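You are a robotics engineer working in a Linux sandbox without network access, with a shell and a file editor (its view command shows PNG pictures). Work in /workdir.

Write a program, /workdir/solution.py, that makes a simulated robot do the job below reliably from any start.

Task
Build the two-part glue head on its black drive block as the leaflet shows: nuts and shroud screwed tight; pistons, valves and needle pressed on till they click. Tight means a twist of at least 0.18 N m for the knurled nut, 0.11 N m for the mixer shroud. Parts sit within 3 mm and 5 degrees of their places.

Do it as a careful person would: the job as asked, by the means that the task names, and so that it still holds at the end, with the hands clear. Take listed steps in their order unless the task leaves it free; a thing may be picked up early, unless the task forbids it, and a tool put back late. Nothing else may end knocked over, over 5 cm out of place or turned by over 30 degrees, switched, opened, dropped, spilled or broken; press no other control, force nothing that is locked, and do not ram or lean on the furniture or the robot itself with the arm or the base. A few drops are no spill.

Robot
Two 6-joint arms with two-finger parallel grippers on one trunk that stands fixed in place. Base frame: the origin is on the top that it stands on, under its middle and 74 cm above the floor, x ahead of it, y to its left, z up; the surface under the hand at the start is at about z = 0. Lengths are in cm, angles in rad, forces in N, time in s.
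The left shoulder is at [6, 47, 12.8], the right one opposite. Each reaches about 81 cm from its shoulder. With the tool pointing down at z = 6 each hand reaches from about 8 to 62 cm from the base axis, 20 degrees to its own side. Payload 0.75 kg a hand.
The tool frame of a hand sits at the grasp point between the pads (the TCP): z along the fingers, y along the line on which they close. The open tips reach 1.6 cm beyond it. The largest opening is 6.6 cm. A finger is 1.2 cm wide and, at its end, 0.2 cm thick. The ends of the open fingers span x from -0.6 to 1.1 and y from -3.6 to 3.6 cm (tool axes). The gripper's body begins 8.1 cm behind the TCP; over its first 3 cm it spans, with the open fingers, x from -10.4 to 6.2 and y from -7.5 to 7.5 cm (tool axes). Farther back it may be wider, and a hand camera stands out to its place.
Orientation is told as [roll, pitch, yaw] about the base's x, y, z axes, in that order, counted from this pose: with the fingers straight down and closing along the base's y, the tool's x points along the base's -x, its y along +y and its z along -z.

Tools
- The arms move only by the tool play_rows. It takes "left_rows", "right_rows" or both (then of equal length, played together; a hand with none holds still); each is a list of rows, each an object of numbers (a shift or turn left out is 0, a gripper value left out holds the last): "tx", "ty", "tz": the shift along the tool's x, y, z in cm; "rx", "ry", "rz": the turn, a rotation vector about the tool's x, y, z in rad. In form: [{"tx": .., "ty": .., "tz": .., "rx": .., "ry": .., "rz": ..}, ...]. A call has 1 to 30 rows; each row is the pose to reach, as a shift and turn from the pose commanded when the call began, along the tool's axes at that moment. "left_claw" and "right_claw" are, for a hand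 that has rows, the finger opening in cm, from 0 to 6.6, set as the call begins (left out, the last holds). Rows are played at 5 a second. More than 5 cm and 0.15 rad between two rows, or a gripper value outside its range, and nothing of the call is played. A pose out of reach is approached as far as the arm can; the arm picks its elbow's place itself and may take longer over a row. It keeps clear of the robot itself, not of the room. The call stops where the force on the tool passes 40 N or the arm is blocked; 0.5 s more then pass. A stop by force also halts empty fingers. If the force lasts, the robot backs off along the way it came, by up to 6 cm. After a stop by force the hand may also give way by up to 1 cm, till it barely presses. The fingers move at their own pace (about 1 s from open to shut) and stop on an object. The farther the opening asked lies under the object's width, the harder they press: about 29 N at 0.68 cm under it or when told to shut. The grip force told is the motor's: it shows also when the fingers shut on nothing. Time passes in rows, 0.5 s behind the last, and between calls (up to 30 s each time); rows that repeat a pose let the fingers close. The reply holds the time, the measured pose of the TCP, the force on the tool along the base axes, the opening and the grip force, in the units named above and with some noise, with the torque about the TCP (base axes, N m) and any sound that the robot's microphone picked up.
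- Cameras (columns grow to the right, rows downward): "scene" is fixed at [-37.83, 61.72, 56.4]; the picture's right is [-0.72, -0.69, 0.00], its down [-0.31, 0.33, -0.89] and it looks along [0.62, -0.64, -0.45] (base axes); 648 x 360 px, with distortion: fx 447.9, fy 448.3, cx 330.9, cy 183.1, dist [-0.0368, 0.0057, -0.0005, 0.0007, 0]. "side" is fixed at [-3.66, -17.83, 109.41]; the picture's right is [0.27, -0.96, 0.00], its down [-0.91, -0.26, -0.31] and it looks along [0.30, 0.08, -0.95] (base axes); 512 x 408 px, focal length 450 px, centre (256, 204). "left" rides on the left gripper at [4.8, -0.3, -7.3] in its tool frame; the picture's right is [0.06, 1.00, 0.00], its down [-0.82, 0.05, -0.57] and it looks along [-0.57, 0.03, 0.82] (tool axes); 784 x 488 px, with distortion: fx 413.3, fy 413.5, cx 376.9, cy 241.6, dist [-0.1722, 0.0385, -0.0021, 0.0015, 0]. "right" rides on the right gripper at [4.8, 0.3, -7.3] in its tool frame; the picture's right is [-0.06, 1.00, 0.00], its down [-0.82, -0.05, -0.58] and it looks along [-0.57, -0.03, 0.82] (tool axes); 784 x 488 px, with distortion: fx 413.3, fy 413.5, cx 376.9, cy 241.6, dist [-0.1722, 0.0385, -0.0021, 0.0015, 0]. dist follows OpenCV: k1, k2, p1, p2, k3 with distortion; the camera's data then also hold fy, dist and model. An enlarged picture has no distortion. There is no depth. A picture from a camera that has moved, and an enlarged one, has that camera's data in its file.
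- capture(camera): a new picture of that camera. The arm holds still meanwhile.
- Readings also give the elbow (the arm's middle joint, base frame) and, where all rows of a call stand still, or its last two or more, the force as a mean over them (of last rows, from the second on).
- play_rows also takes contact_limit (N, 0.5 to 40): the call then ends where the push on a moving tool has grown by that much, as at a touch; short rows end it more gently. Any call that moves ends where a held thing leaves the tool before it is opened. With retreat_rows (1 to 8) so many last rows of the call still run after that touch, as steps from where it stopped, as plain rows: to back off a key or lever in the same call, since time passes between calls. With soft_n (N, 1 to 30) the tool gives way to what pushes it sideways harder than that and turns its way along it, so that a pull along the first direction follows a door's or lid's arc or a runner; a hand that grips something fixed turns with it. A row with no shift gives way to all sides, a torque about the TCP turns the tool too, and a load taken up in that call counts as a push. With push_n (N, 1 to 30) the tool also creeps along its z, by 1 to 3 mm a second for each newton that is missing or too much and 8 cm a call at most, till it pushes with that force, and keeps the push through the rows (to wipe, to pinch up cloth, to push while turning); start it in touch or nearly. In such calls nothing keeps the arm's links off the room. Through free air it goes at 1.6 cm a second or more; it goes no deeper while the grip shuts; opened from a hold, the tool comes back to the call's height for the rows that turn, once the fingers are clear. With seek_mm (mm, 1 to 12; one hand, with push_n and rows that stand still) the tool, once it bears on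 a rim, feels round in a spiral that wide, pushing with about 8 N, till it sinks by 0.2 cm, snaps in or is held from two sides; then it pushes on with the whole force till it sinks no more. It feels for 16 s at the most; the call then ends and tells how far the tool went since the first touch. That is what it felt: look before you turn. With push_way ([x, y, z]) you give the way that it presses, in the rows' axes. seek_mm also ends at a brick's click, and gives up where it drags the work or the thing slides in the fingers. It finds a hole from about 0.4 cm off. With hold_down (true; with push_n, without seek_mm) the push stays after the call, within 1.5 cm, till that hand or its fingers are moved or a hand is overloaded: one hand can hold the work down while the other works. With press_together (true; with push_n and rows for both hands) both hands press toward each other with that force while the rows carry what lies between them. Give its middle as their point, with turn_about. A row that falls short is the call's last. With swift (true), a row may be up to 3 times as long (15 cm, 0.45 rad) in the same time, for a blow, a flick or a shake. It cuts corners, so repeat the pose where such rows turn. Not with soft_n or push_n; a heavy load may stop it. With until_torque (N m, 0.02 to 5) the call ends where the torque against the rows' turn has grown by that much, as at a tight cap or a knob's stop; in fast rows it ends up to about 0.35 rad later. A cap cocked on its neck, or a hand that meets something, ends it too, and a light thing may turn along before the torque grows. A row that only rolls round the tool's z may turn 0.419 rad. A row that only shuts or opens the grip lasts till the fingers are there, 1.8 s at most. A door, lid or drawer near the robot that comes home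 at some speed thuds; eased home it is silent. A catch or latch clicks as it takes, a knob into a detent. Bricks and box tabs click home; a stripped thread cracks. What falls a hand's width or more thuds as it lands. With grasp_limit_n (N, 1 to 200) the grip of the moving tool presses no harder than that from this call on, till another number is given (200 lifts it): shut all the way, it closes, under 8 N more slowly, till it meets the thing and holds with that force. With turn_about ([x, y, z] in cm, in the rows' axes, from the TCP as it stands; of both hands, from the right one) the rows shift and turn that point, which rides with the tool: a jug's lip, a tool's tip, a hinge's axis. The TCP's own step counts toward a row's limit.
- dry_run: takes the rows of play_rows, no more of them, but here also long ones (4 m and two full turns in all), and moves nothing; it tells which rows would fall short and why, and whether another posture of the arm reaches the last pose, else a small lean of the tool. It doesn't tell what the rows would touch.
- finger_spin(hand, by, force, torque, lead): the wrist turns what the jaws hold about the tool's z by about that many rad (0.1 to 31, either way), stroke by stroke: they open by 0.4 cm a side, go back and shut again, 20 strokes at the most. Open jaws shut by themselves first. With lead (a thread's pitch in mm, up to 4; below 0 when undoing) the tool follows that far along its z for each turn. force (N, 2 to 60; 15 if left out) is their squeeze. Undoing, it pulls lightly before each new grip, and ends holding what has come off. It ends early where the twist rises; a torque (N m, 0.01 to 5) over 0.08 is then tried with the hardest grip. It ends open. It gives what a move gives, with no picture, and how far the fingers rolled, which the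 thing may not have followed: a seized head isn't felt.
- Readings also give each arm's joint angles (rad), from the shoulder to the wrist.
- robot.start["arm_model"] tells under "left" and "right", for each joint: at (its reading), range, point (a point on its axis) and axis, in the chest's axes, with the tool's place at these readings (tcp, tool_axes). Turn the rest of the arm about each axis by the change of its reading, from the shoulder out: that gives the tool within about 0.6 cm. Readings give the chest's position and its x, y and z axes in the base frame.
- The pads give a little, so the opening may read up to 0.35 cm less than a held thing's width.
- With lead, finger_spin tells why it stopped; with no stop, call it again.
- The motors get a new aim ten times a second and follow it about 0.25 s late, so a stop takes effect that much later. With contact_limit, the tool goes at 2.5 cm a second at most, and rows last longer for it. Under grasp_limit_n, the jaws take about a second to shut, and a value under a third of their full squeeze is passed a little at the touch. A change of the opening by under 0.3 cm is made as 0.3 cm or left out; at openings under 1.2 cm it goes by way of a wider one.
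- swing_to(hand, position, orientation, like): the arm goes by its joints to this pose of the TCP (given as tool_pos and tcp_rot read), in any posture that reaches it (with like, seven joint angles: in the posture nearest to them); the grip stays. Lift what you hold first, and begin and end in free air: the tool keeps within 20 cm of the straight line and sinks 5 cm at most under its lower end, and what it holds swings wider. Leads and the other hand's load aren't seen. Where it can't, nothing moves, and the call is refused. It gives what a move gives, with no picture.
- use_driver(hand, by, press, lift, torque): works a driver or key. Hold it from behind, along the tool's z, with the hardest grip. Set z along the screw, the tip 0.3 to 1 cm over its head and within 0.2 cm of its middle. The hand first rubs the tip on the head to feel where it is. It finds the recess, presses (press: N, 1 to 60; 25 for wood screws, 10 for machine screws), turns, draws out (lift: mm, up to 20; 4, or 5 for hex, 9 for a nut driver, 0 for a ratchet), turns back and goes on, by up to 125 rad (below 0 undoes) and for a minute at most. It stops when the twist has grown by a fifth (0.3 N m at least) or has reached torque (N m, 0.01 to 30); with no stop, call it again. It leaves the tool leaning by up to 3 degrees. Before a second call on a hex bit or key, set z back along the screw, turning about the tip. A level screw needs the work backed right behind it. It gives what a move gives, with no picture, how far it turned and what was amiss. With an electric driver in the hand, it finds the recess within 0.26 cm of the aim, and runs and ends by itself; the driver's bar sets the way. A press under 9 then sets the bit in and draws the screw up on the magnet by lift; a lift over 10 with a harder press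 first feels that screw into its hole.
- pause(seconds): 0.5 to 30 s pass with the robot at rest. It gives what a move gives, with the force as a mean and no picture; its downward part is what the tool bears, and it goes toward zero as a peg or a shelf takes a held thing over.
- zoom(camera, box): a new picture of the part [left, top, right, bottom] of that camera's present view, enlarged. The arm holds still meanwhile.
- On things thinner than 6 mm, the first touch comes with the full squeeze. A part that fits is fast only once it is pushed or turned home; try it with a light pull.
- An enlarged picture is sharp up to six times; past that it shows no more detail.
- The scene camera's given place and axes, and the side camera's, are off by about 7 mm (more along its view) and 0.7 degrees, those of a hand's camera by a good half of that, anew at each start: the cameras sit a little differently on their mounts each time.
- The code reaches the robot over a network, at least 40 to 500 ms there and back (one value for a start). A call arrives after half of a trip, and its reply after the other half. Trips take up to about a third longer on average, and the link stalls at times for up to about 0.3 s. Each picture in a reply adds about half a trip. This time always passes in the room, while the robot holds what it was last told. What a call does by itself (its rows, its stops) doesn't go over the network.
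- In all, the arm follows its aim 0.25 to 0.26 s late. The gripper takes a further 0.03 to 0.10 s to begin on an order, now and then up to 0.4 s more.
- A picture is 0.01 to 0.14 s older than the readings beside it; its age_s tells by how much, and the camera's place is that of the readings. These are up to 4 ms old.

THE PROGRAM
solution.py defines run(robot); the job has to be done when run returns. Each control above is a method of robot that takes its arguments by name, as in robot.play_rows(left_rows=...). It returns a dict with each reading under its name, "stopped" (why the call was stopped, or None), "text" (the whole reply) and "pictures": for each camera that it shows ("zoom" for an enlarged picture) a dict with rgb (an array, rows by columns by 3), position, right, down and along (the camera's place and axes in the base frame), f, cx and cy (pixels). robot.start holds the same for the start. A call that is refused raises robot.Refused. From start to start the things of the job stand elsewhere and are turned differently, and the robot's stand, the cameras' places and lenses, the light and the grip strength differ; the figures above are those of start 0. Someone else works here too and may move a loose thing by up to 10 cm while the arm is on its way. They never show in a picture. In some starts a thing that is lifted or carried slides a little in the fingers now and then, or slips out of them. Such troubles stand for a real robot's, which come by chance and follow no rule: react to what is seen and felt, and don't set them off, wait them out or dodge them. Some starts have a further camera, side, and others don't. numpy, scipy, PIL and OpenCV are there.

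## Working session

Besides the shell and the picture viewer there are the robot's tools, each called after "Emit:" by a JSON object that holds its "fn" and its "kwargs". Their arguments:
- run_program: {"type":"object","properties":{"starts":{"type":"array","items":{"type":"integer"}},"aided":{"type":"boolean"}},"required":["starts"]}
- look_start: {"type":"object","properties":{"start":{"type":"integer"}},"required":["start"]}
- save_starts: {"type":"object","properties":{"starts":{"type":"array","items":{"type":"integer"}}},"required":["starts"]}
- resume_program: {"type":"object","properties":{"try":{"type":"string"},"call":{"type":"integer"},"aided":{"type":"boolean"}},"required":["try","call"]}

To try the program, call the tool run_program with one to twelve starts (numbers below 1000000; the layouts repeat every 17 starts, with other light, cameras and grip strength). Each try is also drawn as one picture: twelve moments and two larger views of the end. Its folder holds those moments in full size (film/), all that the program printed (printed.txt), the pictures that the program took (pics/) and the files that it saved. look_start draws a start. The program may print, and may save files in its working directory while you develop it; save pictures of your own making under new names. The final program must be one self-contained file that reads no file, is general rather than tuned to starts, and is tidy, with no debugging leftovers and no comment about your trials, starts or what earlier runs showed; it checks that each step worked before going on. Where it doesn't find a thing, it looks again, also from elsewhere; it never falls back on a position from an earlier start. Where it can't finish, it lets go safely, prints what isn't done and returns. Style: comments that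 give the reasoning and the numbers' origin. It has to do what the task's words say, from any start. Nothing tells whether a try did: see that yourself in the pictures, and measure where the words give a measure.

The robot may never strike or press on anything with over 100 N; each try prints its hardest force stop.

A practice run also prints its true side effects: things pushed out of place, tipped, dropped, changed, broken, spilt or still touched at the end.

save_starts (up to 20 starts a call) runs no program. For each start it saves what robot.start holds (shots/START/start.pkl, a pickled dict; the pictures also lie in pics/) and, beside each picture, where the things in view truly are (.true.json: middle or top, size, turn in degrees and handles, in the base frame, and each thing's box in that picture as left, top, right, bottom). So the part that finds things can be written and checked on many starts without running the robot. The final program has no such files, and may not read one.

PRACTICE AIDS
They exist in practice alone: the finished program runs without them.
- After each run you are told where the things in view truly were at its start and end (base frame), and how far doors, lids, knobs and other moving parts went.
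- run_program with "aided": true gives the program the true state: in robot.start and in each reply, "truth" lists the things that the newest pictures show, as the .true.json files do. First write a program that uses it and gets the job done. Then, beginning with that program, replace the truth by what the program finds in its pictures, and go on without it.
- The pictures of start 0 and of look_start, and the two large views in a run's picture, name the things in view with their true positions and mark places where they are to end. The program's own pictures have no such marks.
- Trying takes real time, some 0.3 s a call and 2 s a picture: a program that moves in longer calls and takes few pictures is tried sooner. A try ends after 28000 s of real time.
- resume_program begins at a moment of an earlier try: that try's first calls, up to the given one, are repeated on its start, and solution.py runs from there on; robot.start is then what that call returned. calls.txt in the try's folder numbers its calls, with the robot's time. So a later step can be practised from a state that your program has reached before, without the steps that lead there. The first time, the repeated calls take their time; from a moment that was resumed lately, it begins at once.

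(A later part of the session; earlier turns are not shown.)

```bash
cd /workdir && cat src/30_things.py src/35_room.py src/40_grasps.py
```

```text
# ---------------------------------------------------------------- the things
# Sizes were measured from close pictures.  Each part has its origin under its middle and its z axis
# pointing up as it is built in.  The block and the manifold have their long side along y.

MAT, PALE, DARK, BLUE, RED, ORANGE, YELLOW, GREEN, UNKNOWN = range(9)


def circle(centre, r):
    """Samples round a level circle: their places, the step from one to the next, and the way outward."""
    count = 32 if r > .5 else 12
    out = about(2, (np.arange(count) + .5) * 2 * np.pi / count)[:, :, 0]
    return centre + r * out, np.cross(Z, out) * 2 * np.pi * r / count, out


def rectangle(centre, u, v):
    """The same for the rectangle with the half sides u and v, leaving out its corners."""
    sides = []
    for across, along in (u, v), (-u, v), (v, u), (-v, u):
        length = np.linalg.norm(along)
        share = np.linspace(-1, 1, min(4 + int(4 * length), 40))[:, None] * max(1 - .5 / length, .7)
        sides.append(np.broadcast_arrays(centre + across + share * along, (share[1] - share[0]) * along, unit(across)))
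    return np.concatenate(sides, axis=1)


def edge(samples, below, above):
    """Edge samples with the normals of the two faces that meet there, each given as (outward, upward)."""
    points, steps, out = samples
    return np.stack([points, steps, below[0] * out + below[1] * Z, above[0] * out + above[1] * Z], 1)


def hole(x, y, z, r, facing=1):
    return edge(circle([x, y, z], r), (0, facing), (0, facing))


def flat_edge(samples, normal):
    """Edge samples of something printed on a flat face."""
    return np.stack(np.broadcast_arrays(*samples[:2], normal, normal), 1)


def bands(r, *heights):
    return [edge(circle(Z * z, r), (1, 0), (1, 0)) for z in heights]


class Kind:
    """A shape, made of lathed bodies (x, y, [(radius, z), ...]) and boxes (half x, half y, z0, z1, chamfer).

    paint: from the bottom up, (up to this z, its colours, colours that it may also show).
    labels: the square letters A (centre, normal, half side); each has a B across the middle.
    hold, width: the height at which the fingers take it, and its width there.
    lying: on its side, the height of its middle and how far its top end points down.
    fussy: how much it minds being pressed home by a leaning hand.
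    """

    def __init__(self, name, lathes=(), boxes=(), paint=(), marks=(), labels=(), hold=0., width=0., lying=None, fussy=0.):
        self.name, self.boxes, self.paint, self.hold, self.width, self.fussy = name, boxes, paint, hold, width, fussy
        self.lying_height, self.slant = lying or (width / 2, 0.)
        self.lathes = [(np.array([x, y, 0.]), np.array(profile, float)) for x, y, profile in lathes]
        # For collisions everything is a prism: centre, half sizes, radius of its upright edges.
        self.prisms = [([0, 0, (z0 + z1) / 2], [hx, hy, (z1 - z0) / 2], 0) for hx, hy, z0, z1, _ in boxes]
        edges, cones = list(marks), []
        for hx, hy, z0, z1, c in boxes:
            edges += [edge(rectangle(Z * z, X * (hx - less), Y * (hy - less)), *faces) for z, less, faces in (
                (z0, 0, [(0, -1), (1, 0)]), (z1 - c, 0, [(1, 0), (.7, .7)]), (z1, c, [(.7, .7), (0, 1)]))]
        for centre, profile in self.lathes:
            normals = unit(np.diff(np.r_[profile[:1] * [0, 1], profile, profile[-1:] * [0, 1]], axis=0)[:, ::-1] * [1, -1])
            edges += [edge(circle(centre + Z * z, r), *normals[i:i + 2]) for i, (r, z) in enumerate(profile)]
            for (r0, z0), (r1, z1) in zip(profile, profile[1:]):
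                if z1 - z0 > .25:
                    r = max(r0, r1)
                    self.prisms.append((centre + Z * (z0 + z1) / 2, [r, r, (z1 - z0) / 2], r))
                    cones.append([*centre[:2], r0, z0, r1, z1])
        self.labels = []
        for centre, normal, half in labels:
            for sign in 1, -1:
                frame = rectangle(np.array(centre) * [1, sign, 1], Y * half, np.cross(normal, Y) * half)
                edges.append(flat_edge(frame, normal))
                self.labels.append((frame[0] - .25 * half * frame[2], normal, sign))
        self.rims, self.cones = np.concatenate(edges), np.reshape(cones, (-1, 6))
        self.foot = 2 * max(self.prisms[0][1][:2])
        self.height = max(centre[2] + half[2] for centre, half, _ in self.prisms)
        self.radius = np.linalg.norm(self.rims[:, 0] - Z * self.height / 2, axis=1).max()

    def balls(self):
        """Balls (x, y, z, radius) that roughly fill it, for while it is carried."""
        balls = []
        for centre, half, _ in self.prisms:
            r = min(half[:2])
            for y in np.linspace(r - half[1], half[1] - r, 1 + int(2 * (half[1] - r) / 1.5)):
                for z in np.linspace(-1, 1, 3) * max(half[2] - .7 * r, 0):
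                    balls.append([centre[0], centre[1] + y, centre[2] + z, min(r, half[2] + .3 * r)])
        return np.unique(balls, axis=0)

    def edges(self, eye):
        """Edge samples that face the eye: places, steps, and weights, which are halved inside the outline."""
        facing = np.einsum('ik,ijk->ij', unit(eye - self.rims[:, 0]), self.rims[:, 2:])
        seen = facing.max(1) > .12
        found = [(self.rims[seen, 0], self.rims[seen, 1], np.where(facing[seen].min(1) < 0, 1, .5))]
        for x, y, r0, z0, r1, z1 in self.cones:   # the two lines along which the eye grazes a cone
            cosine = (r0 + (r1 - r0) * (eye[2] - z0) / (z1 - z0)) / np.hypot(eye[0] - x, eye[1] - y)
            count = 3 + int(3 * (z1 - z0))
            for sign in (1, -1) * int(abs(cosine) < 1):
                out = about(2, np.arctan2(eye[1] - y, eye[0] - x) + sign * np.arccos(cosine))[:, 0]
                step = (out * (r1 - r0) + Z * (z1 - z0)) / count
                found.append(([x, y, z0] + out * r0 + np.outer(np.arange(count) + .5, step),
                              np.tile(step, (count, 1)), np.ones(count)))
        return [np.concatenate(column) for column in zip(*found)]

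    def hides(self, eye, points):
        """Which points it hides from the eye; its own surface doesn't count."""
        ray = points - eye
        ray[np.abs(ray) < 1e-9] = 1e-9
        x, y, r0, z0, r1, z1 = self.cones.T[:, :, None]
        ends = (np.array([z0 + .01, z1 - .01]) - eye[2]) / ray[:, 2]
        first, last = np.maximum(ends.min(0), 0), np.minimum(ends.max(0), 1)
        nearest = ((x - eye[0]) * ray[:, 0] + (y - eye[1]) * ray[:, 1]) / (ray[:, :2] ** 2).sum(1)
        at = eye + np.array([first, last, np.clip(nearest, first, last)])[..., None] * ray
        within = np.hypot(at[..., 0] - x, at[..., 1] - y) < r0 + (r1 - r0) * (at[..., 2] - z0) / (z1 - z0) - .03
        hidden = (within & (first < last)).any((0, 1))
        for hx, hy, z0, z1, c in self.boxes:
            c = c / 2 + .03
            ends = (np.array([[[c - hx, c - hy, z0 + .01]], [[hx - c, hy - c, z1 - c]]]) - eye) / ray
            hidden |= np.maximum(ends.min(0).max(1), 0) < np.minimum(ends.max(0).min(1), 1)
        return hidden


def turned(name, profile, **more):
    return Kind(name, [(0, 0, profile)], **more)


def barrel(name, r, colour):
    return turned(name, [(r, 0), (r, 4.94), (r - .06, 5)], paint=[(5, [colour], [DARK])], hold=3.5, width=2 * r,
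                  marks=bands(r, .7, 4.4) + [hole(0, 0, 5, r - .26), hole(0, 0, 0, r - .26, -1)])


def piston(name, r, bore):
    return turned(name, [(r, 0), (r, 1.62), (r - .18, 1.8)], paint=[(1.8, [PALE], [DARK])], hold=1., width=2 * r,
                  marks=bands(r, .39, .59, 1.19, 1.4) + [hole(0, 0, 0, bore, -1)])


TIE_ROD = [(.6, 3.4), (.6, 8.4), (.4, 8.4), (.4, 9.9), (.29, 9.9), (.29, 11.5), (.2, 11.6)]
BLOCK = Kind('drive block',
             [(0, 6.4, TIE_ROD), (0, -6.4, TIE_ROD),
              (0, 2.1, [(.75, 3.4), (.75, 4.6), (.35, 4.6), (.35, 5.48), (.23, 5.6)]),
              (0, -2.1, [(.65, 3.4), (.65, 4.6), (.25, 4.6), (.25, 5.48), (.13, 5.6)])],
             [(4.2, 9.4, 0, .8, .1), (2.5, 7.6, .8, 3.4, .15)],
             paint=[(.9, [PALE], [DARK]), (3.5, [DARK], []), (12, [PALE, DARK], [MAT])], hold=3.2,
             marks=[hole(x, y, 1.03, .17) for x in (-3.4, 3.4) for y in (-8.6, 8.6)], labels=[([-2.5, 2, 2], -X, .65)])
LARGE_PISTON, SMALL_PISTON = piston('large piston', 1.36, .37), piston('small piston', .96, .27)
RESIN_BARREL, HARDENER_BARREL = barrel('resin barrel', 1.8, BLUE), barrel('hardener barrel', 1.4, RED)
MANIFOLD = Kind('manifold', [(0, 0, [(1.28, 2.5), (1.28, 4.23), (.89, 4.23), (.89, 5.06), (.4, 5.06), (.4, 5.85), (.25, 6)])],
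                [(2, 7.6, .5, 2.5, .08)], paint=[(6, [PALE], [DARK, BLUE, RED])], hold=1.5, width=4.,
                marks=[hole(0, sign * y, 2.5, r) for y, r in ((2.9, .81), (6.4, .43)) for sign in (1, -1)],
                labels=[([-1.2, 4.5, 2.5], Z, .5), ([-2, 2.1, 1.47], -X, .7)])
NUT = turned('knurled nut', [(.74, 0), (.74, .88), (1.25, .88), (1.25, 2.06)], paint=[(2.1, [YELLOW], [DARK, ORANGE])],
             marks=[hole(0, 0, 2.06, .32), hole(0, 0, 0, .32, -1)], hold=1.5, width=2.5, lying=(1.05, -.5))
VALVE = turned('check valve', [(.6, 0), (.68, .08), (.68, 1.85), (.75, 1.85), (.75, 2.8), (.7, 2.86)],
               paint=[(1.85, [PALE, DARK], [MAT]), (2.9, [ORANGE], [RED, YELLOW, DARK])],
               marks=bands(.68, .28, .44, .72, .88) + [hole(0, 0, 2.86, .29)], hold=2.4, width=1.5, lying=(.73, -.038),
               fussy=14.)
MIXER = turned('mixer tube', [(.86, 0), (.86, 1.02), (.52, 1.64), (.52, 5.8), (.27, 5.8), (.27, 6.7)],
               paint=[(6.7, [PALE], [DARK, GREEN])], hold=3.6, width=1.04, lying=(.7, .071))
SHROUD = turned('mixer shroud', [(1.34, 0), (1.34, 2.4), (1.06, 2.4), (1.06, 5.6)], paint=[(5.6, [DARK], [PALE])],
                marks=[hole(0, 0, 5.6, .61), hole(0, 0, 0, 1.14, -1)], hold=3.9, width=2.12, lying=(1.3, .087))
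NEEDLE = turned('dosing needle', [(.6, 0), (.6, 1.29), (.2, 1.74), (.06, 1.74), (.06, 2.7)],
                paint=[(1.74, [GREEN], [DARK]), (2.7, [PALE], [MAT, DARK])], hold=.75, width=1.2)
PEG_BOARD = Kind('peg board', boxes=[(2.8, 8.5, 0, .75, .08)], paint=[(1, [PALE], [DARK])], hold=.6)
# The leaflet's frame lies in its sheet: origin in the middle of its lower edge, z up the slope.
LEAFLET = Kind('leaflet', boxes=[(.2, 21, 0, 32.3, 0)], paint=[(33, [PALE], range(DARK, UNKNOWN))], hold=2.,
               marks=[flat_edge(rectangle([-.2, 0, 16.15], Y * 21, Z * 16.15), -X)], lying=(13.24, -.96))
# The robot keeps 1 cm off its own post by itself; the column leans backwards.
POST = turned('post', [(5.9, 0), (5.9, 5.6), (3.6, 5.6), (3.6, 14)])
STAND = turned('stand of an arm', [(10.5, 0), (10.5, 1.5), (6, 1.5), (6, 13)])


class Thing:
    def __init__(self, kind, where, margin=.25):
        self.kind, self.pose = kind, where
        self.margin = margin   # how far off its place may be, sideways
        self.home = False      # whether it is built in for good

    @property
    def middle(self):
        return carry(self.pose, Z * self.kind.height / 2)


STANDING, LYING, UPSIDE_DOWN = range(3)


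def resting(kind, place, heading, attitude):
    """The pose of a thing that rests on the table with its middle over a place."""
    R = about(2, heading) @ about(1, (0, np.pi / 2 + kind.slant, np.pi)[attitude])
    return pose(np.r_[place, kind.lying_height if attitude == LYING else kind.height / 2] - R[:, 2] * kind.height / 2, R)


def is_lying(where):
    return abs(where[2, 2]) < .85
# ---------------------------------------------------------------- keeping clear

def finger_balls():
    """One shut finger as balls.  Rows: z, its two edges in x, its inner and outer face in y."""
    sections = np.array([[1.5, -.35, .85, 0, .2], [.6, -.6, 1.1, .08, .42], [-.5, -.9, 1.3, .2, .8],
                         [-2, -1.5, 1.7, .35, 1.4], [-4, -2.3, 2.3, .55, 2.2], [-7, -2.8, 2.8, .7, 2.7]])[::-1]
    balls = []
    for z in (1.5, 1., .5, 0, -.6, -1.3, -2.2, -3.3, -4.6, -6.2):
        x0, x1, inner, outer = (np.interp(z, sections[:, 0], column) for column in sections.T[1:])
        r = (outer - inner) / 2
        balls += [[x, inner + r, z, r] for x in np.linspace(x0 + r, x1 - r, 3)]
    return np.array(balls)


FINGER = finger_balls()
# The rail of the fingers, the camera on +x, the housing on -x and the wrist, each with 0.4 cm to spare.
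HAND_BODY = np.array([[x, y, -9.3, 2.2] for x in (-1, .6) for y in np.linspace(-6.1, 6.1, 6)]
                     + [[4.9, 0, -8.3, 1.7], [3.2, 0, -10.5, 2], [-8.4, 0, -12, 3.7], [-4.4, 0, -12.5, 3.7],
                        [0, 0, -13, 4], [0, 0, -17, 4], [0, 0, -20.5, 4]])


JOINT_LEVERS = np.array([45., 45, 40, 18, 20, 9])   # cm that the hand sweeps per rad of each joint
CRUISING_HEIGHT = 8.   # clears the tallest loose part, wherever someone may have put it


def arm_balls(arm, postures, opening, load):
    """For each posture, the middles of the balls that fill hand, load and forearm; and their radii."""
    balls = np.concatenate([FINGER, FINGER * [1, -1, 1, 1], HAND_BODY] + [load] * (load is not None))
    spread = np.r_[np.repeat([.5, -.5], len(FINGER)), np.zeros(len(balls) - 2 * len(FINGER))]
    elbow, wrist, T = arm.true.links(np.atleast_2d(postures))
    hand = carry(T, balls[:, :3]) + spread[:, None] * (T[:, :3, 1] * np.reshape(opening, (-1, 1)))[:, None]
    forearm = wrist[:, None] + np.linspace(.15, .9, 5)[:, None] * (elbow - wrist)[:, None]
    return np.concatenate([hand, forearm], 1), np.r_[balls[:, 3], [4] * 5]


class Room:
    """What the arms have to keep clear of: the table and a list of things."""

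    def __init__(self, things):
        self.solids = [(inverse(thing.pose @ pose(centre)), np.array(half) - [r, r, 0], r, thing.margin,
                        carry(thing.pose, centre), np.linalg.norm(half))
                       for thing in things for centre, half, r in thing.kind.prisms]

    def distance(self, points, beyond=5.):
        """Distance of points from the nearest thing, exact up to `beyond`."""
        flat = points.reshape(-1, 3).astype(np.float32)
        nearest = np.full(len(flat), beyond, np.float32)
        for to_local, half, r, margin, centre, size in self.solids:
            reach = size + margin + beyond
            near = np.flatnonzero(np.abs(flat[:, 2] - centre[2]) < reach)
            near = near[np.abs(flat[near, 1] - centre[1]) < reach]
            out = np.abs(carry(to_local, flat[near])) - half
            side = np.hypot(np.maximum(out[:, 0], 0), np.maximum(out[:, 1], 0)) - r - margin
            side += np.minimum(out[:, :2].max(1), 0)
            away = np.hypot(np.maximum(side, 0), np.maximum(out[:, 2], 0)) + np.minimum(np.maximum(side, out[:, 2]), 0)
            nearest[near] = np.minimum(nearest[near], away)
        return nearest.reshape(points.shape[:-1])

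    def clearance(self, arm, postures, opening, load=None):
        """For each posture, the least room round hand, forearm and the balls of a load; 3 at most."""
        points, radii = arm_balls(arm, postures, opening, load)
        return np.minimum((np.minimum(self.distance(points, 7.), points[..., 2]) - radii).min(1), 3)

    def route(self, arm, goal, opening, load=None):
        """A joint path from where the arm stands to the goal, by way of a lazily checked road map."""
        ends = np.array([arm.q, goal])
        random = np.random.default_rng(0)

        def lowest(postures):
            points, radii = arm_balls(arm, postures, opening, load)
            return (points[..., 2] - radii).min(1)

        at_ends, tight, low = arm.tool(ends), self.clearance(arm, ends, opening, load), lowest(ends)

        def passable(a, b):
            q = np.linspace(a, b, 3 + int(np.abs(b - a) @ JOINT_LEVERS / 1.2))
            # The arm cuts corners by up to 2 cm at speed; only near the ends may there be less room.
            from_ends = arm.tool(q)[:, None, :3, 3] - at_ends[:, :3, 3]
            height = np.minimum(low - 1.5 + np.linalg.norm(from_ends[..., :2], axis=2), CRUISING_HEIGHT).min(1)
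            room = np.minimum(tight - .25 + .2 * np.linalg.norm(from_ends, axis=2), 2.2).min(1)
            return (lowest(q) > height).all() and (self.clearance(arm, q, opening, load) > room).all()

        if passable(*ends):
            return [goal]
        above = arm.solve(np.array([shifted(T, Z * up) for T in at_ends for up in (2, 5, 9, 14)]))
        nodes = np.r_[ends, above[joint_room(above) > 0]]
        blocked, checked = {(0, 1)}, set()
        for spread in (0, .15, .3, .5):
            if spread:
                near = nodes[random.integers(min(len(nodes), 10), size=(2, 70))]
                more = near[0] + random.random((70, 1)) ** 2 * (near[1] - near[0]) + random.normal(0, spread, (70, 6))
                more = np.clip(more - [0, spread, 0, 0, 0, 0], JOINT_LOW, JOINT_HIGH)
                nodes = np.r_[nodes, more[self.clearance(arm, more, opening, load) > 2.4][:25]]
            length = np.linalg.norm((nodes[:, None] - nodes) * JOINT_LEVERS, axis=2) + 4
            for _ in range(150):
                for i, j in blocked:
                    length[i, j] = length[j, i] = 0
                before = dijkstra(length, indices=1, return_predecessors=True)[1]
                path = [0]
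                while before[path[-1]] >= 0:
                    path.append(before[path[-1]])
                if path[-1] != 1:
                    break
                for leg in zip(path, path[1:]):
                    if leg not in checked and not passable(*nodes[list(leg)]):
                        blocked.add(leg)
                        break
                    checked.add(leg)
                else:
                    return list(nodes[path[1:]])
        raise Trouble('no free way for the arm')
# ---------------------------------------------------------------- choosing grasps
# The fingers close across a part's axis, and the hand may lean against that axis by any angle.  A
# lying part is taken with a slanted hand, which is slanted the other way once the part is upright.

LEANS = np.radians([0, 12, 24, 35, 45, 55, 68, 90, 112, 125, 140, 180,
                    -12, -24, -35, -45, -55, -68, -90, -112, -125, -140])
SPARE = .7   # the least by which the fingers open wider than the part


class Grasp:
    """A way to hold a part: the tool's pose in the part's frame, and what speaks against it."""

    def __init__(self, frame, hold, pinch, width, cost, makeshift=False):
        R = frame @ TOOL_DOWN
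        self.pose = pose(Z * hold - R @ pinch, R)
        self.hold, self.width, self.cost, self.makeshift = hold, width, cost, makeshift


def proper_grasps(kind):
    """The grasps in which a part can be built in."""
    if kind is MANIFOLD:   # by its sides, or from anywhere by its round boss
        holds = ([(heading, kind.hold, kind.width, 0) for heading in (np.pi / 2, -np.pi / 2)]
                 + [(heading, 3.5, 2.56, 1.5) for heading in np.arange(0, 6.28, np.pi / 6)])
    else:
        holds = [(0, kind.hold, kind.width, 0)]
    # The part's axis passes through the middle of the pads, or nearer their tips if it lies low.
    # With a positive lean the camera is above the hand at the seat, and sees more.
    return [Grasp(about(2, heading) @ about(1, lean), hold, [across, 0, along], width,
                  cost + more + abs(np.sin(lean)) + .4 * (lean < 0))
            for heading, hold, width, cost in holds for across, along, more in ((.2, .9, 0), (.3, 1.2, .5))
            for lean in LEANS if kind is not MANIFOLD or abs(lean) < 1]


def makeshift_grasps(arms, room, kind, where):
    """Grasps that only take a lying part out of a tight corner: off its middle, askew or by its ends.

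    They are found by drawing many at random, and again near the best of those.
    """
    random = np.random.default_rng(0)
    first, last = (.4, .9) if kind is NEEDLE else (.5, kind.height - .4)
    by_ends = kind is not NEEDLE and kind.height + SPARE < OPEN

    def grasp(draw):
        hold, skew, lean, across, along, side, way = draw
        hold, skew, width = first + hold * (last - first), skew - .5, max(kind.width, kind.foot)
        if by_ends and way > .7:
            hold, skew, width = kind.height / 2, skew / 2 + np.pi / 2, kind.height
        frame = about(0, skew) @ about(1, (.6 + 1.95 * lean) * (1 if side > .5 else -1))
        askew = min(abs(skew), abs(skew - np.pi / 2))
        return Grasp(frame, hold, [.65 * across - .05, 0, 1 + .35 * along], width + 1.6 * askew, 1 + 2 * askew, True)

    draws = random.random((400, 7))
    for spread in .15, .08, .04, 0:
        grasps = [grasp(draw) for draw in draws]
        costs = Station(arms, room, grasps, kind, where, least=-3).costs.min(0) + [g.cost for g in grasps]
        best = np.argsort(costs)[:15]
        draws = np.r_[draws[best], np.clip(np.repeat(draws[best], 12, 0) + random.normal(0, spread, (180, 7)), 0, 1)]
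    return [grasps[i] for i in best]


def rolls_of(kind, where, step):
    """The poses of a part that look the same, as far as a grasp can make use of them, and their costs."""
    if kind is MANIFOLD:
        angles = costs = np.zeros(1)
    elif is_lying(where):   # the fingers have to close nearly level
        slopes = np.tile([0, .15, -.15, .3, -.3], 2)
        angles, costs = np.arctan2(where[2, 1], where[2, 0]) + np.repeat([0, np.pi], 5) + slopes, 3 * np.abs(slopes)
    else:
        angles = np.arange(0, 6.28, step)
        costs = 0 * angles
    return where @ pose(rotation=about(2, angles)), costs


def reach_costs(arm, room, tools, openings, rise, least):
    """What speaks against coming straight down to each tool pose from `rise` above; inf if it can't be done."""
    costs = np.full(len(tools), np.inf)
    good = np.flatnonzero(tools[:, 2, 2] < -.3)
    q = arm.solve(np.array([shifted(tools[good], Z * up) for up in np.linspace(0, rise, 3)]))
    joints = joint_room(q).min(0)
    fine = (joints > 0) & (np.nan_to_num(np.abs(np.diff(q, axis=0))).max((0, 2), initial=0) < .6)
    if fine.any():
        good, q, joints = good[fine], q[:, fine], joints[fine]
        clear = np.min([room.clearance(arm, level, openings[good]) for level in q]
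                       + [room.clearance(arm, q[0], openings[good] - SPARE)], axis=0)
        # Near the stretched arm and the straight wrist, small steps of the tool are large ones of the joints.
        awkward = (np.maximum(1 - joints / .06, 0) + np.maximum(1 - q[0, :, 2], 0) * 2
                   + np.maximum(.6 - q[0, :, 4], 0) * 2 + np.abs(q[0, :, 3]) * .15 + np.abs(q[0, :, 5]) * .05)
        tight = .5 / (np.maximum(clear, 0) + .15) - 40 * np.minimum(clear, 0)
        costs[good] = np.where(clear > least, awkward + tight, np.inf)
    return costs


class Station:
    """A pose at which a part is taken or left.  For each arm and grasp: its cost, and how the part is rolled.

    A clearance just under nothing only eats into the margins, and is let pass as a last resort.
    """

    def __init__(self, arms, room, grasps, kind, where, rise=0., step=.2, least=-.15):
        self.pose = where
        # High enough for the fingertips to clear the part's highest point.
        self.rise = max(rise, 2.2 + max(where[2, 2] * (end - kind.hold) for end in (0, kind.height))
                        + kind.width / 2 * is_lying(where))
        rolls, slopes = rolls_of(kind, where, step)
        usable = [i for i, grasp in enumerate(grasps) if is_lying(where) or not grasp.makeshift]
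        tools = np.concatenate([rolls @ grasps[i].pose for i in usable])
        openings = np.repeat([grasps[i].width + SPARE for i in usable], len(rolls))
        costs = np.full((len(arms), len(grasps), len(rolls)), np.inf)
        costs[:, usable] = np.reshape([reach_costs(arm, room, tools, openings, self.rise, least) for arm in arms],
                                      (len(arms), -1, len(rolls))) + slopes
        self.costs, self.rolled = costs.min(2), rolls[costs.argmin(2)]


def stopovers(room, kind, lying):
    """Free places on the table at which a part can change hands or be taken anew."""
    grid = np.array([[x, y, .6] for x in np.arange(13, 40., 1.5) for y in np.arange(-39, 39.1, 1.5)])
    size = 7.6 if kind is MANIFOLD else max(kind.height * lying, kind.width) / 2
    spare = room.distance(grid, 14.) - size
    best = {np.argmax(np.minimum(spare, 6) - .2 * np.linalg.norm(grid[:, :2] - wish, axis=1))
            for wish in ([24, 15], [24, -15], [31, 0], [24, 30], [24, -30])}
    return [resting(kind, grid[i, :2], heading, lying) for i in best if spare[i] > 1.5
            for heading in (np.arange(0, 6.28, np.pi / 3) if lying or kind is MANIFOLD else [0])]


class Carry:
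    """The first leg of the cheapest way that takes a part from where it is to its seat.

    Setting it down on the way costs as much as a quite awkward grasp, and more if it is laid down, as
    it may roll.  If the seat isn't ready yet, `later` is the room as it will be by then, and the part
    only goes to a stopover.
    """

    def __init__(self, arms, room, kind, where, seat, rise, later=None):
        grasps = proper_grasps(kind)
        start = Station(arms, room, grasps, kind, where)
        if is_lying(where) and kind is not MANIFOLD and start.costs.min() > 4:
            grasps += makeshift_grasps(arms, room, kind, where)
            start = Station(arms, room, grasps, kind, where)
        stations, tolls = [start, Station(arms, later or room, grasps, kind, seat, rise)], [0, 0]
        stations[1].costs += kind.fussy * np.hypot(*np.array([grasp.pose[2, :2] for grasp in grasps]).T)
        for lying, toll in (None, 0), (False, 4.), (True, 6.):
            if lying is not None and not (lying and kind is MANIFOLD):
                more = [Station(arms, later or room, grasps, kind, place, step=.4)
                        for place in stopovers(later or room, kind, lying)]
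                stations, tolls = stations + more, tolls + [toll] * len(more)
            costs = np.array([station.costs for station in stations])
            legs = (costs[:, None] + costs + [grasp.cost for grasp in grasps]).reshape(len(costs), len(costs), -1)
            lengths = legs.min(2) + np.array(tolls)
            lengths[:, 0] = np.inf
            totals = lengths[0] + dijkstra(lengths.T, indices=1)
            if later:
                totals[1] = np.inf
            to = totals.argmin()
            if totals[to] < 7 + toll or np.isinf(start.costs).all():
                break
        arm, grasp = np.unravel_index(legs[0, to].argmin(), start.costs.shape)
        self.cost, self.arm, self.grasp, self.to_seat = totals[to], arms[arm], grasps[grasp], to == 1
        self.start, self.goal = start.rolled[arm, grasp], stations[to].rolled[arm, grasp]
        self.lift, self.rise, self.start_cost = start.rise, stations[to].rise, start.costs.min()
        self.c = start.costs[arm, grasp], stations[to].costs[arm, grasp]  # DEV
```

```bash
cd /workdir && cat src/50_view.py src/55_fit.py src/56_find.py src/58_calibrate.py
```

```text
# ---------------------------------------------------------------- pictures

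# What one shut finger and its carriage cover, as seen from the camera; triangulated, in the tool's frame.
FINGER_OUTLINE = np.array([[.8, 0, 1.7], [2.1, 2.2, -3.6], [2.3, 8, -3.6], [-3.4, 8, -6.5], [-3.4, .8, -6.5],
                           [-.3, 0, 1.75], [.8, 0, 1.7]])


class View:
    """A picture of a hand's camera, with the posture in which it was taken."""

    def __init__(self, arm, picture):
        self.arm, self.opening = arm, arm.opening
        axes = Rotation.from_matrix(np.column_stack([picture[name] for name in ('right', 'down', 'along')]))
        self.q = arm.chain.solve(pose(picture['position'], axes.as_matrix()) @ inverse(arm.told_mount))
        self.rgb = cv2.GaussianBlur(np.ascontiguousarray(picture['rgb'], np.uint8), (0, 0), .7)
        self.focal = np.array([picture['f'], picture.get('fy') or picture['f']], np.float32)
        self.centre = np.array([picture['cx'], picture['cy']], np.float32)
        self.lens = [float(k) for k in picture.get('dist', [0] * 4)][:4]
        self.colours = None
        self.place()

    def place(self):
        """Works out where the camera was and what the fingers cover, by the arm's present calibration."""
        self.tool = self.arm.tool(self.q)
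        self.pose = self.tool @ self.arm.mount
        self.free = np.ones(self.rgb.shape[:2], np.uint8)
        outline = np.linspace(FINGER_OUTLINE[:-1], FINGER_OUTLINE[1:], 8, axis=1).reshape(-1, 3) + Y * self.opening / 2
        for sign in 1, -1:
            cv2.fillPoly(self.free, [self.pixels(carry(self.tool, outline * [1, sign, 1])).astype(np.int32)], 0)
        self.free = cv2.erode(self.free, np.ones((11, 11), np.uint8))

    def pixels(self, points):
        """Where points of the base frame show.  Those behind the camera land far outside the picture."""
        x, y, z = np.moveaxis(carry(inverse(self.pose).astype(points.dtype), points), -1, 0)
        z = np.maximum(z, .3 * np.hypot(x, y) + 1e-3)
        x, y = x / z, y / z
        k1, k2, p1, p2 = self.lens
        rr = x * x + y * y
        grow = 1 + rr * (k1 + k2 * rr) + 2 * (p1 * y + p2 * x)
        return np.stack([x * grow + p2 * rr, y * grow + p1 * rr], -1) * self.focal + self.centre

    def shows(self, points):
        """Which points are in the picture and not behind a finger.  Between the pads nothing is."""
        pixels = self.pixels(points)
        between = np.abs(carry(inverse(self.tool), points)[..., 1]) < self.opening / 2 + .25
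        inside = (np.abs(pixels - np.divide(self.rgb.shape[1::-1], 2)) < np.divide(self.rgb.shape[1::-1], 2) - 4).all(-1)
        return inside & (between | (pick(self.free, pixels, 0) > 0))

    def edge_peaks(self, pixels, normals, reach):
        """The strongest edges that cross each normal: their distances along it, and strengths from 0 to 1."""
        steps = np.arange(-reach - 2, reach + 3)
        lines = pixels[:, None] + steps[:, None] * normals[:, None]
        profile = sum(cv2.remap(self.rgb, (lines + aside * normals[:, None, ::-1] * [1, -1]).astype(np.float32), None,
                                cv2.INTER_LINEAR, borderMode=cv2.BORDER_REPLICATE) / 3 for aside in (-1.5, 0, 1.5))
        slope = np.linalg.norm(profile[:, 2:] - profile[:, :-2], axis=2)
        before, at, after = slope[:, :-2], slope[:, 1:-1], slope[:, 2:]
        offsets = steps[2:-2] + np.clip((before - after) / np.minimum(2 * (before - 2 * at + after), -1e-6), -.5, .5)
        contrast = (at > before) * (at >= after) * at / (profile[:, 2:-2].mean(2) + 40)
        best = np.argsort(-contrast, axis=1)[:, :7]
        contrast = np.take_along_axis(contrast, best, 1)
        return np.take_along_axis(offsets, best, 1), contrast ** 2 / (contrast ** 2 + .18 ** 2)

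    def unexplained(self, known):
        """The colour of each pixel, or UNKNOWN where a finger or a known thing accounts for it."""
        if self.colours is None:
            self.colours = colours_of(self.rgb)
        colours = np.where(self.free > 0, self.colours, UNKNOWN).astype(np.uint8)
        for thing in known:
            covered = np.zeros_like(colours)
            for centre, half, r in thing.kind.prisms:
                rim = circle(centre, r + .15)[0] if r else rectangle(centre, X * (half[0] + .3), Y * (half[1] + .3))[0]
                points = carry(thing.pose, np.linspace(rim - Z * half[2], rim + Z * half[2], 2 + int(half[2] / 2)))
                points = points[(points - self.pose[:3, 3]) @ self.pose[:3, 2] > 1]
                if len(points):
                    cv2.fillConvexPoly(covered, cv2.convexHull(self.pixels(points).astype(np.int32)), 1)
            own = np.zeros(UNKNOWN + 1, bool)
            own[[PALE, DARK] + [colour for _, *colours in thing.kind.paint for colour in [*colours[0], *colours[1]]]] = True
            colours[(covered > 0) & own[colours]] = UNKNOWN
        return colours


def pick(image, pixels, outside):
    """The values of an image at pixels."""
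    column, row = np.moveaxis((pixels + 1.5).astype(np.int32), -1, 0)
    framed = cv2.copyMakeBorder(image, 1, 1, 1, 1, cv2.BORDER_CONSTANT, value=outside)
    return framed[np.clip(row, 0, len(framed) - 1), np.clip(column, 0, framed.shape[1] - 1)]


# Logarithms of red over green and of blue over green, less the mat's own, which takes out the colour cast.
HUES = {MAT: (0, 0), PALE: (.52, .06), BLUE: (.1, .45), RED: (1.15, .05), ORANGE: (1.05, -.4),
        YELLOW: (.62, -.5), GREEN: (-.3, -.27)}


def colours_of(rgb):
    """Names the colour of each pixel.  Greys are pale or dark by comparison with the mat."""
    light = np.log(rgb + np.float32(10))
    r, g, b = (some := light[::5, ::5].reshape(-1, 3)).T
    usual = np.log([[60., 100, 93]] * 100)   # counts only if hardly any mat is in view
    light -= np.median(np.r_[some[(g - r > .2) & (np.abs(g - b - .08) < .25)], usual], axis=0)
    red, blue = light[..., 0] - light[..., 1], light[..., 2] - light[..., 1]
    colours = np.array(list(HUES), np.uint8)[np.argmin([(red - u) ** 2 + 3 * (blue - v) ** 2 for u, v in HUES.values()], 0)]
    colours[(colours == PALE) & (light.mean(2) < .27)] = DARK
    return colours


def viewpoints(arm, room, target, distances, slant=.6):
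    """Postures in which the camera sees the target just beyond the fingertips, from many sides."""
    side, tilt, spin, far = np.random.default_rng(0).random((4, 600))
    R = about(2, 6.28 * side) @ about(1, slant * np.sqrt(tilt)) @ about(2, 6.28 * spin) @ about(0, np.pi)
    eyes = target - R[:, :, 2] * np.interp(far, [0, 1], distances)[:, None]
    postures = arm.solve(pose(eyes, R @ about(0, -.1)) @ inverse(arm.mount))
    postures = postures[(joint_room(postures) > .05) & (np.abs(postures[:, [3, 5]]) < [1.3, 1.7]).all(1)]
    return postures[room.clearance(arm, postures, OPEN) > 2.5]
# ---------------------------------------------------------------- measuring a thing

class Fit:
    """Lays a thing's edges onto those in the pictures.

    The thing may shift along, and turn about, the axes of `frame`; `play` is how far it is expected to,
    for each of the six.  Gives the pose, the share of its edges that were found (quality), how much
    of them was in view (amount), and how well the six are then known (information).
    """

    def __init__(self, thing, views, frame, play, others=(), starts=16):
        self.thing, self.frame, self.play = thing, frame, np.array(play, float)
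        self.pose, self.quality, self.amount, self.information = thing.pose, 0., 0., np.zeros((6, 6))
        self.others = [other for other in others if other is not thing]
        u = np.random.default_rng(0).normal(size=(starts, 6)) * (np.arange(starts) > 0)[:, None]
        at = np.zeros(6)
        # Edges draw the model from ever less far.  The first round is run from many places at once.
        for reach, shares in (2.8, (.45, .35, .25, .18, .12, .08, .05, 0)), (.4, (.1, .05, 0, 0)), (0, (0, 0, 0)):
            seen = [found for view in views for found in self.sample(view, at, reach)]
            if not seen:
                return
            J, weight, offsets, strength = (np.concatenate(column) for column in zip(*seen))
            for share in shares:
                blur = np.hypot(share * np.linalg.norm(J, axis=1), 1.)
                apart = offsets - ((u - at) @ J.T)[..., None]
                pull = strength * np.exp(-.5 * (apart / blur[:, None]) ** 2)
                total = pull.sum(2)
                trust = weight / (total + .15) / blur ** 2
                information = np.einsum('si,ij,ik->sjk', trust * total, J, J, optimize=True)
                u = u + np.linalg.solve(information + np.eye(6), ((trust * (pull * apart).sum(2)) @ J - u)[..., None])[..., 0]
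            found = np.minimum(total, 1) @ weight
            best = np.argmax(found - .25 * (u ** 2).sum(1))
            at, u = u[best], u[[best]]
        self.pose, self.amount, self.quality = self.moved(at), weight.sum(), found[0] / weight.sum()
        self.motion, self.information = at * self.play, information[0] / np.outer(self.play, self.play)

    def moved(self, u):
        step = u * self.play
        return self.frame @ pose(step[..., :3], turn(step[..., 3:])) @ inverse(self.frame) @ self.thing.pose

    def sample(self, view, u, reach):
        """For the edge samples that a view shows: how they move with u, their weights, and the edges near."""
        T, eye, kind = self.moved(u), view.pose[:3, 3], self.thing.kind
        points, steps, weight = kind.edges(carry(inverse(T), eye))
        seen = np.flatnonzero(view.shows(carry(T, points)))
        for other in [Thing(kind, T)] + self.others:
            sight = unit(carry(T, Z * kind.height / 2) - eye)
            if len(seen) and np.linalg.norm(np.cross(other.middle - eye, sight)) < kind.radius + other.kind.radius:
                to_other = inverse(other.pose)
                seen = seen[~other.kind.hides(carry(to_other, eye), carry(to_other @ T, points[seen]))]
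        if len(seen) < 5:
            return []
        points, steps, weight = points[seen], steps[seen], weight[seen]
        pixels = view.pixels(carry(T, points))
        along = (view.pixels(carry(T, points + steps * .1)) - pixels) * 10
        normals = unit(along[:, ::-1] * [1, -1])
        J = ((view.pixels(carry(self.moved(u + .01 * np.eye(6)), points)) - pixels) * normals).sum(2).T * 100
        # Samples less than 8 pixels apart tell much the same.
        weight = weight * np.minimum(np.linalg.norm(along, axis=1) / 8, 1)
        return [(J, weight, *view.edge_peaks(pixels, normals, int(min(reach * np.linalg.norm(J, axis=1).max(), 45)) + 4))]
# ---------------------------------------------------------------- finding a thing

@functools.lru_cache(maxsize=None)
def template(kind, attitude):
    """Points by turns just under a resting thing's top and on the table round it, and what each colour counts there.

    Gives the thing's pose too; its hold lies over the origin.
    """
    rest = resting(kind, [0, 0], 0, attitude)
    rest = shifted(rest, carry(rest, Z * kind.hold) * [-1, -1, 0])
    solid, rims = Room([Thing(kind, rest, 0)]), carry(rest, kind.rims[:, 0])
    random = np.random.default_rng(0)
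    inside = random.uniform(rims.min(0), rims.max(0), (20000, 3))
    inside = inside[(solid.distance(inside) < -.12) & (solid.distance(inside + .45 * Z) > -.12)]
    ground = random.uniform(rims.min(0) - 2, rims.max(0) + 2, (6000, 3)) * [1, 1, 0]
    off = solid.distance(ground[:, None] + np.outer(np.linspace(0, min(rims[:, 2].max(), 5), 15), Z)).min(1)
    ground = ground[np.abs(off - .4 - .03 * kind.radius) < .15]
    ground = ground[~kind.hides(carry(inverse(rest), 500 * Z), carry(inverse(rest), ground))]
    points = np.stack([some[scattered(some, 32, some.mean(0)[None])] for some in (inside, ground)], 1).reshape(-1, 3)
    counts = np.zeros((len(points), UNKNOWN + 1), np.float32)
    for row, height in zip(counts[::2], carry(inverse(rest), points[::2])[:, 2]):
        _, own, allowed = next(coat for coat in kind.paint if height <= coat[0])
        row[:UNKNOWN], row[list(allowed)], row[own] = -1, .3, 1
    counts[1::2, MAT] = 1
    counts[1::2, [colour for _, own, _ in kind.paint for colour in own]] = -1
    return rest, points.astype(np.float32), counts


def colour_scores(kind, attitude, places, views, colours, count):
    """How well the colours in the views fit the template's first points at each of these level poses."""
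    _, points, counts = template(kind, attitude)
    points = carry(places, points[:count])
    total, known = np.zeros((2, len(places)))
    for view, image in zip(views, colours):
        near = (np.abs(view.pixels(points[:, 0]) - view.centre) < view.centre + 15 * kind.radius).all(1)
        seen = pick(image, view.pixels(points[near]), UNKNOWN)
        total[near] += counts[np.arange(count), seen].sum(1)
        known[near] += (seen != UNKNOWN).sum(1)
    return total / (known + count)


def floor_under(places, known):
    """The height of the table, or of the flat top of a known thing, at these places."""
    heights = np.zeros(len(places))
    for thing in known:
        if thing.pose[2, 2] > .99:
            local = np.abs(carry(inverse(thing.pose), places * [1, 1, 0]))
            for hx, hy, _, top, _ in thing.kind.boxes:
                heights = np.maximum(heights, (local[:, 0] < hx) * (local[:, 1] < hy) * (top + thing.pose[2, 3]))
    return heights


def guesses(kind, attitude, views, colours, known, count, table=0.):
    """The resting poses that fit the colours best, no two alike."""
    rest, points, _ = template(kind, attitude)
    step, hold = max(.3, .06 * kind.radius), carry(rest, Z * kind.hold)
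    cells = np.mgrid[-3:52:step, -52:52:step, :1].reshape(3, -1).T
    cells[:, 2] = table + floor_under(cells, known)
    # Only where the hold shows about its own colour in most views is it worth trying the whole template.
    own = next(coat for coat in kind.paint if kind.hold <= coat[0])[1]
    votes = np.zeros(len(cells))
    for view, image in zip(views, colours):
        size = int(max(kind.width, .5) * .6 * view.focal[0] / view.pose[2, 3]) | 1
        vote = np.where(cv2.dilate(np.isin(image, own).astype(np.uint8), np.ones((size, size))), 2, image == UNKNOWN)
        votes += pick(vote.astype(np.uint8), view.pixels((cells + hold).astype(np.float32)), 1) - 1.
    cells = cells[np.argsort(-votes)[:min((votes > 0).sum(), 4000)]]
    cells = cells[Room(known).distance(cells + hold) > 0]
    turns = min(int(5 * np.hypot(*points[:, :2].T).max() / step), 72) if attitude == LYING or kind.boxes else 1
    if not len(cells):
        return []
    places = pose(cells[:, None], about(2, np.arange(turns) * 2 * np.pi / turns)).reshape(-1, 4, 4).astype(np.float32)
    for tried, kept in (12, 8000), (32, 1000), (64, 1000):   # more and more points on fewer and fewer places
        scores = np.concatenate([colour_scores(kind, attitude, part, views, colours, tried)
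                                 for part in np.array_split(places, 1 + len(places) * tried // 100000)])
        best = np.argsort(-scores)[:kept]
        places = places[best]
    places, found = places[scores[best] > .6 * scores.max()].astype(float), []
    while len(places) and len(found) < count:
        found.append(places[0] @ rest)
        apart = np.linalg.norm(carry(places, points[:12]) - carry(places[0], points[:12]), axis=2).max(1)
        places = places[apart > .6 + .2 * kind.radius]
    return found


def lettering(thing, views):
    """From 1 if the views show the blue A and the red B where the pose has them, to -1 if swapped."""
    votes = [0]
    for view in views:
        for points, normal, sign in thing.kind.labels:
            points = carry(thing.pose, points)
            if unit(view.pose[:3, 3] - points[0]) @ thing.pose[:3, :3] @ normal > .25:
                seen = pick(view.unexplained([]), view.pixels(points), UNKNOWN)
                votes += list(sign * ((seen == BLUE) * 1. - (seen == RED))[seen != UNKNOWN])
    return np.mean(votes)


def settle(thing, views, known, doubt=.3):
    """Fits a thing that rests on something, and is known to about `doubt` cm."""
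    kind = thing.kind
    heading = min(1.5 * doubt / kind.radius, .3)
    if is_lying(thing.pose) and kind is not LEAFLET:   # it may lie with one end on something
        frame = pose(thing.middle, about(2, np.arctan2(thing.pose[1, 2], thing.pose[0, 2])))
        return Fit(thing, views, frame, [doubt, doubt, .12, 1e-3, .05, heading], known)
    return Fit(thing, views, pose(thing.middle), [doubt, doubt, .04, .002, .002, heading if kind.boxes else 1e-3], known)


def likeness(thing, views, colours):
    """How well the colours on a resting thing and round it fit the views: the worse of the two, up to 1."""
    attitude = LYING if is_lying(thing.pose) else STANDING if thing.pose[2, 2] > 0 else UPSIDE_DOWN
    rest, points, counts = template(thing.kind, attitude)
    axis = 2 if attitude == LYING else 0
    R = about(2, np.arctan2(*thing.pose[1::-1, axis]) - np.arctan2(*rest[1::-1, axis]))
    points = thing.middle + (points - Thing(thing.kind, rest).middle) @ R.T
    to_thing, total, known = inverse(thing.pose), np.zeros(2), np.zeros(2)
    for view, image in zip(views, colours):
        seen = pick(image, view.pixels(points), UNKNOWN)
        seen[1::2][thing.kind.hides(carry(to_thing, view.pose[:3, 3]), carry(to_thing, points[1::2]))] = UNKNOWN
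        total += counts[np.arange(len(points)), seen].reshape(-1, 2).sum(0)
        known += (seen != UNKNOWN).reshape(-1, 2).sum(0)
    return (total / (known + [6, 2])).min()


def find(kind, views, known, attitudes=(STANDING, LYING)):
    """Fits of the places at which a thing of this kind may be, each with a score, the best first."""
    colours, fits = [view.unexplained(known) for view in views], []
    for attitude in attitudes:
        for where in guesses(kind, attitude, views, colours, known, 4):
            fit = settle(Thing(kind, where), views, known, .15 + .04 * kind.radius)
            found = Thing(kind, fit.pose)
            fit.colour = likeness(found, views, colours)
            fit.score = .5 * fit.colour + fit.quality + .5 * lettering(found, views)
            fits.append(fit)
    return sorted(fits, key=lambda fit: -fit.score)
# ---------------------------------------------------------------- calibration
# The hands lie degrees from where they are read, mostly because each joint's reading is off by a fixed
# amount.  Things that stand still, seen from many sides, tell these errors and how the cameras sit.

# The usual size of each of a chain's errors, then of the shift and the turn of the camera on its mount.
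USUAL_ERRORS = np.repeat([.03, .15, .2, .004, .25, .005], [6, 2, 3, 3, 3, 3])


def calibrate(sightings):
    """Sets the arms' errors and the things' places, from pairs of a view and a fit in its camera's frame."""
    views, fits = zip(*sightings)
    arms, things = list({view.arm: 0 for view in views}), list({fit.thing: 0 for fit in fits})
    owner, shown = np.array([[arms.index(view.arm), things.index(fit.thing)] for view, fit in sightings]).T
    q, places = np.array([view.q for view in views]), np.array([thing.pose for thing in things])
    seen = inverse(np.array([fit.pose for fit in fits])) @ np.array([fit.frame for fit in fits])
    # A fit is half as good as its edges claim; the arm repeats its model to 0.3 mm and 1.5 mrad.
    scatter = 4 * np.linalg.inv([fit.information + 1e-3 * np.eye(6) for fit in fits])
    roots = np.linalg.cholesky(np.linalg.inv(scatter + np.diag(np.repeat([.03, .0015], 3) ** 2)))
    usual = np.r_[np.tile(USUAL_ERRORS, len(arms)), np.tile([3, 3, .1], len(things))]

    def misfits(x):
        own, moves = np.split(x * usual, [len(USUAL_ERRORS) * len(arms)])
        cameras, moves = np.empty_like(seen), moves.reshape(-1, 3)
        for i, (arm, errors) in enumerate(zip(arms, np.split(own, len(arms)))):
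            arm.true, arm.mount = Chain(arm.side, errors[:14]), arm.told_mount @ pose(errors[14:17], turn(errors[17:]))
            cameras[owner == i] = arm.tool(q[owner == i]) @ arm.mount
        now = pose(places[:, :3, 3] + moves * [1, 1, 0], about(2, moves[:, 2]) @ places[:, :3, :3])
        for thing, where in zip(things, now):
            thing.pose = where
        left = inverse(cameras) @ now[shown] @ seen
        return np.einsum('ij,ijk->ik', np.c_[left[:, :3, 3], turn_of(left)], roots)

    x, trust = np.zeros(len(usual)), np.ones((len(fits), 1))
    for _ in range(5):   # Gauss-Newton; a view whose fit went astray counts less each time
        misfit = (trust * misfits(x)).ravel()
        J = np.array([(trust * misfits(x + step)).ravel() - misfit for step in 1e-4 * np.eye(len(x))]) * 1e4
        x -= np.linalg.solve(J @ J.T + np.eye(len(x)), J @ misfit + x)
        sizes = np.linalg.norm(misfits(x), axis=1)
        trust = 1 / np.hypot(1, (sizes[:, None] / max(2.5, 1.5 * np.median(sizes))) ** 2)
    return sizes
```

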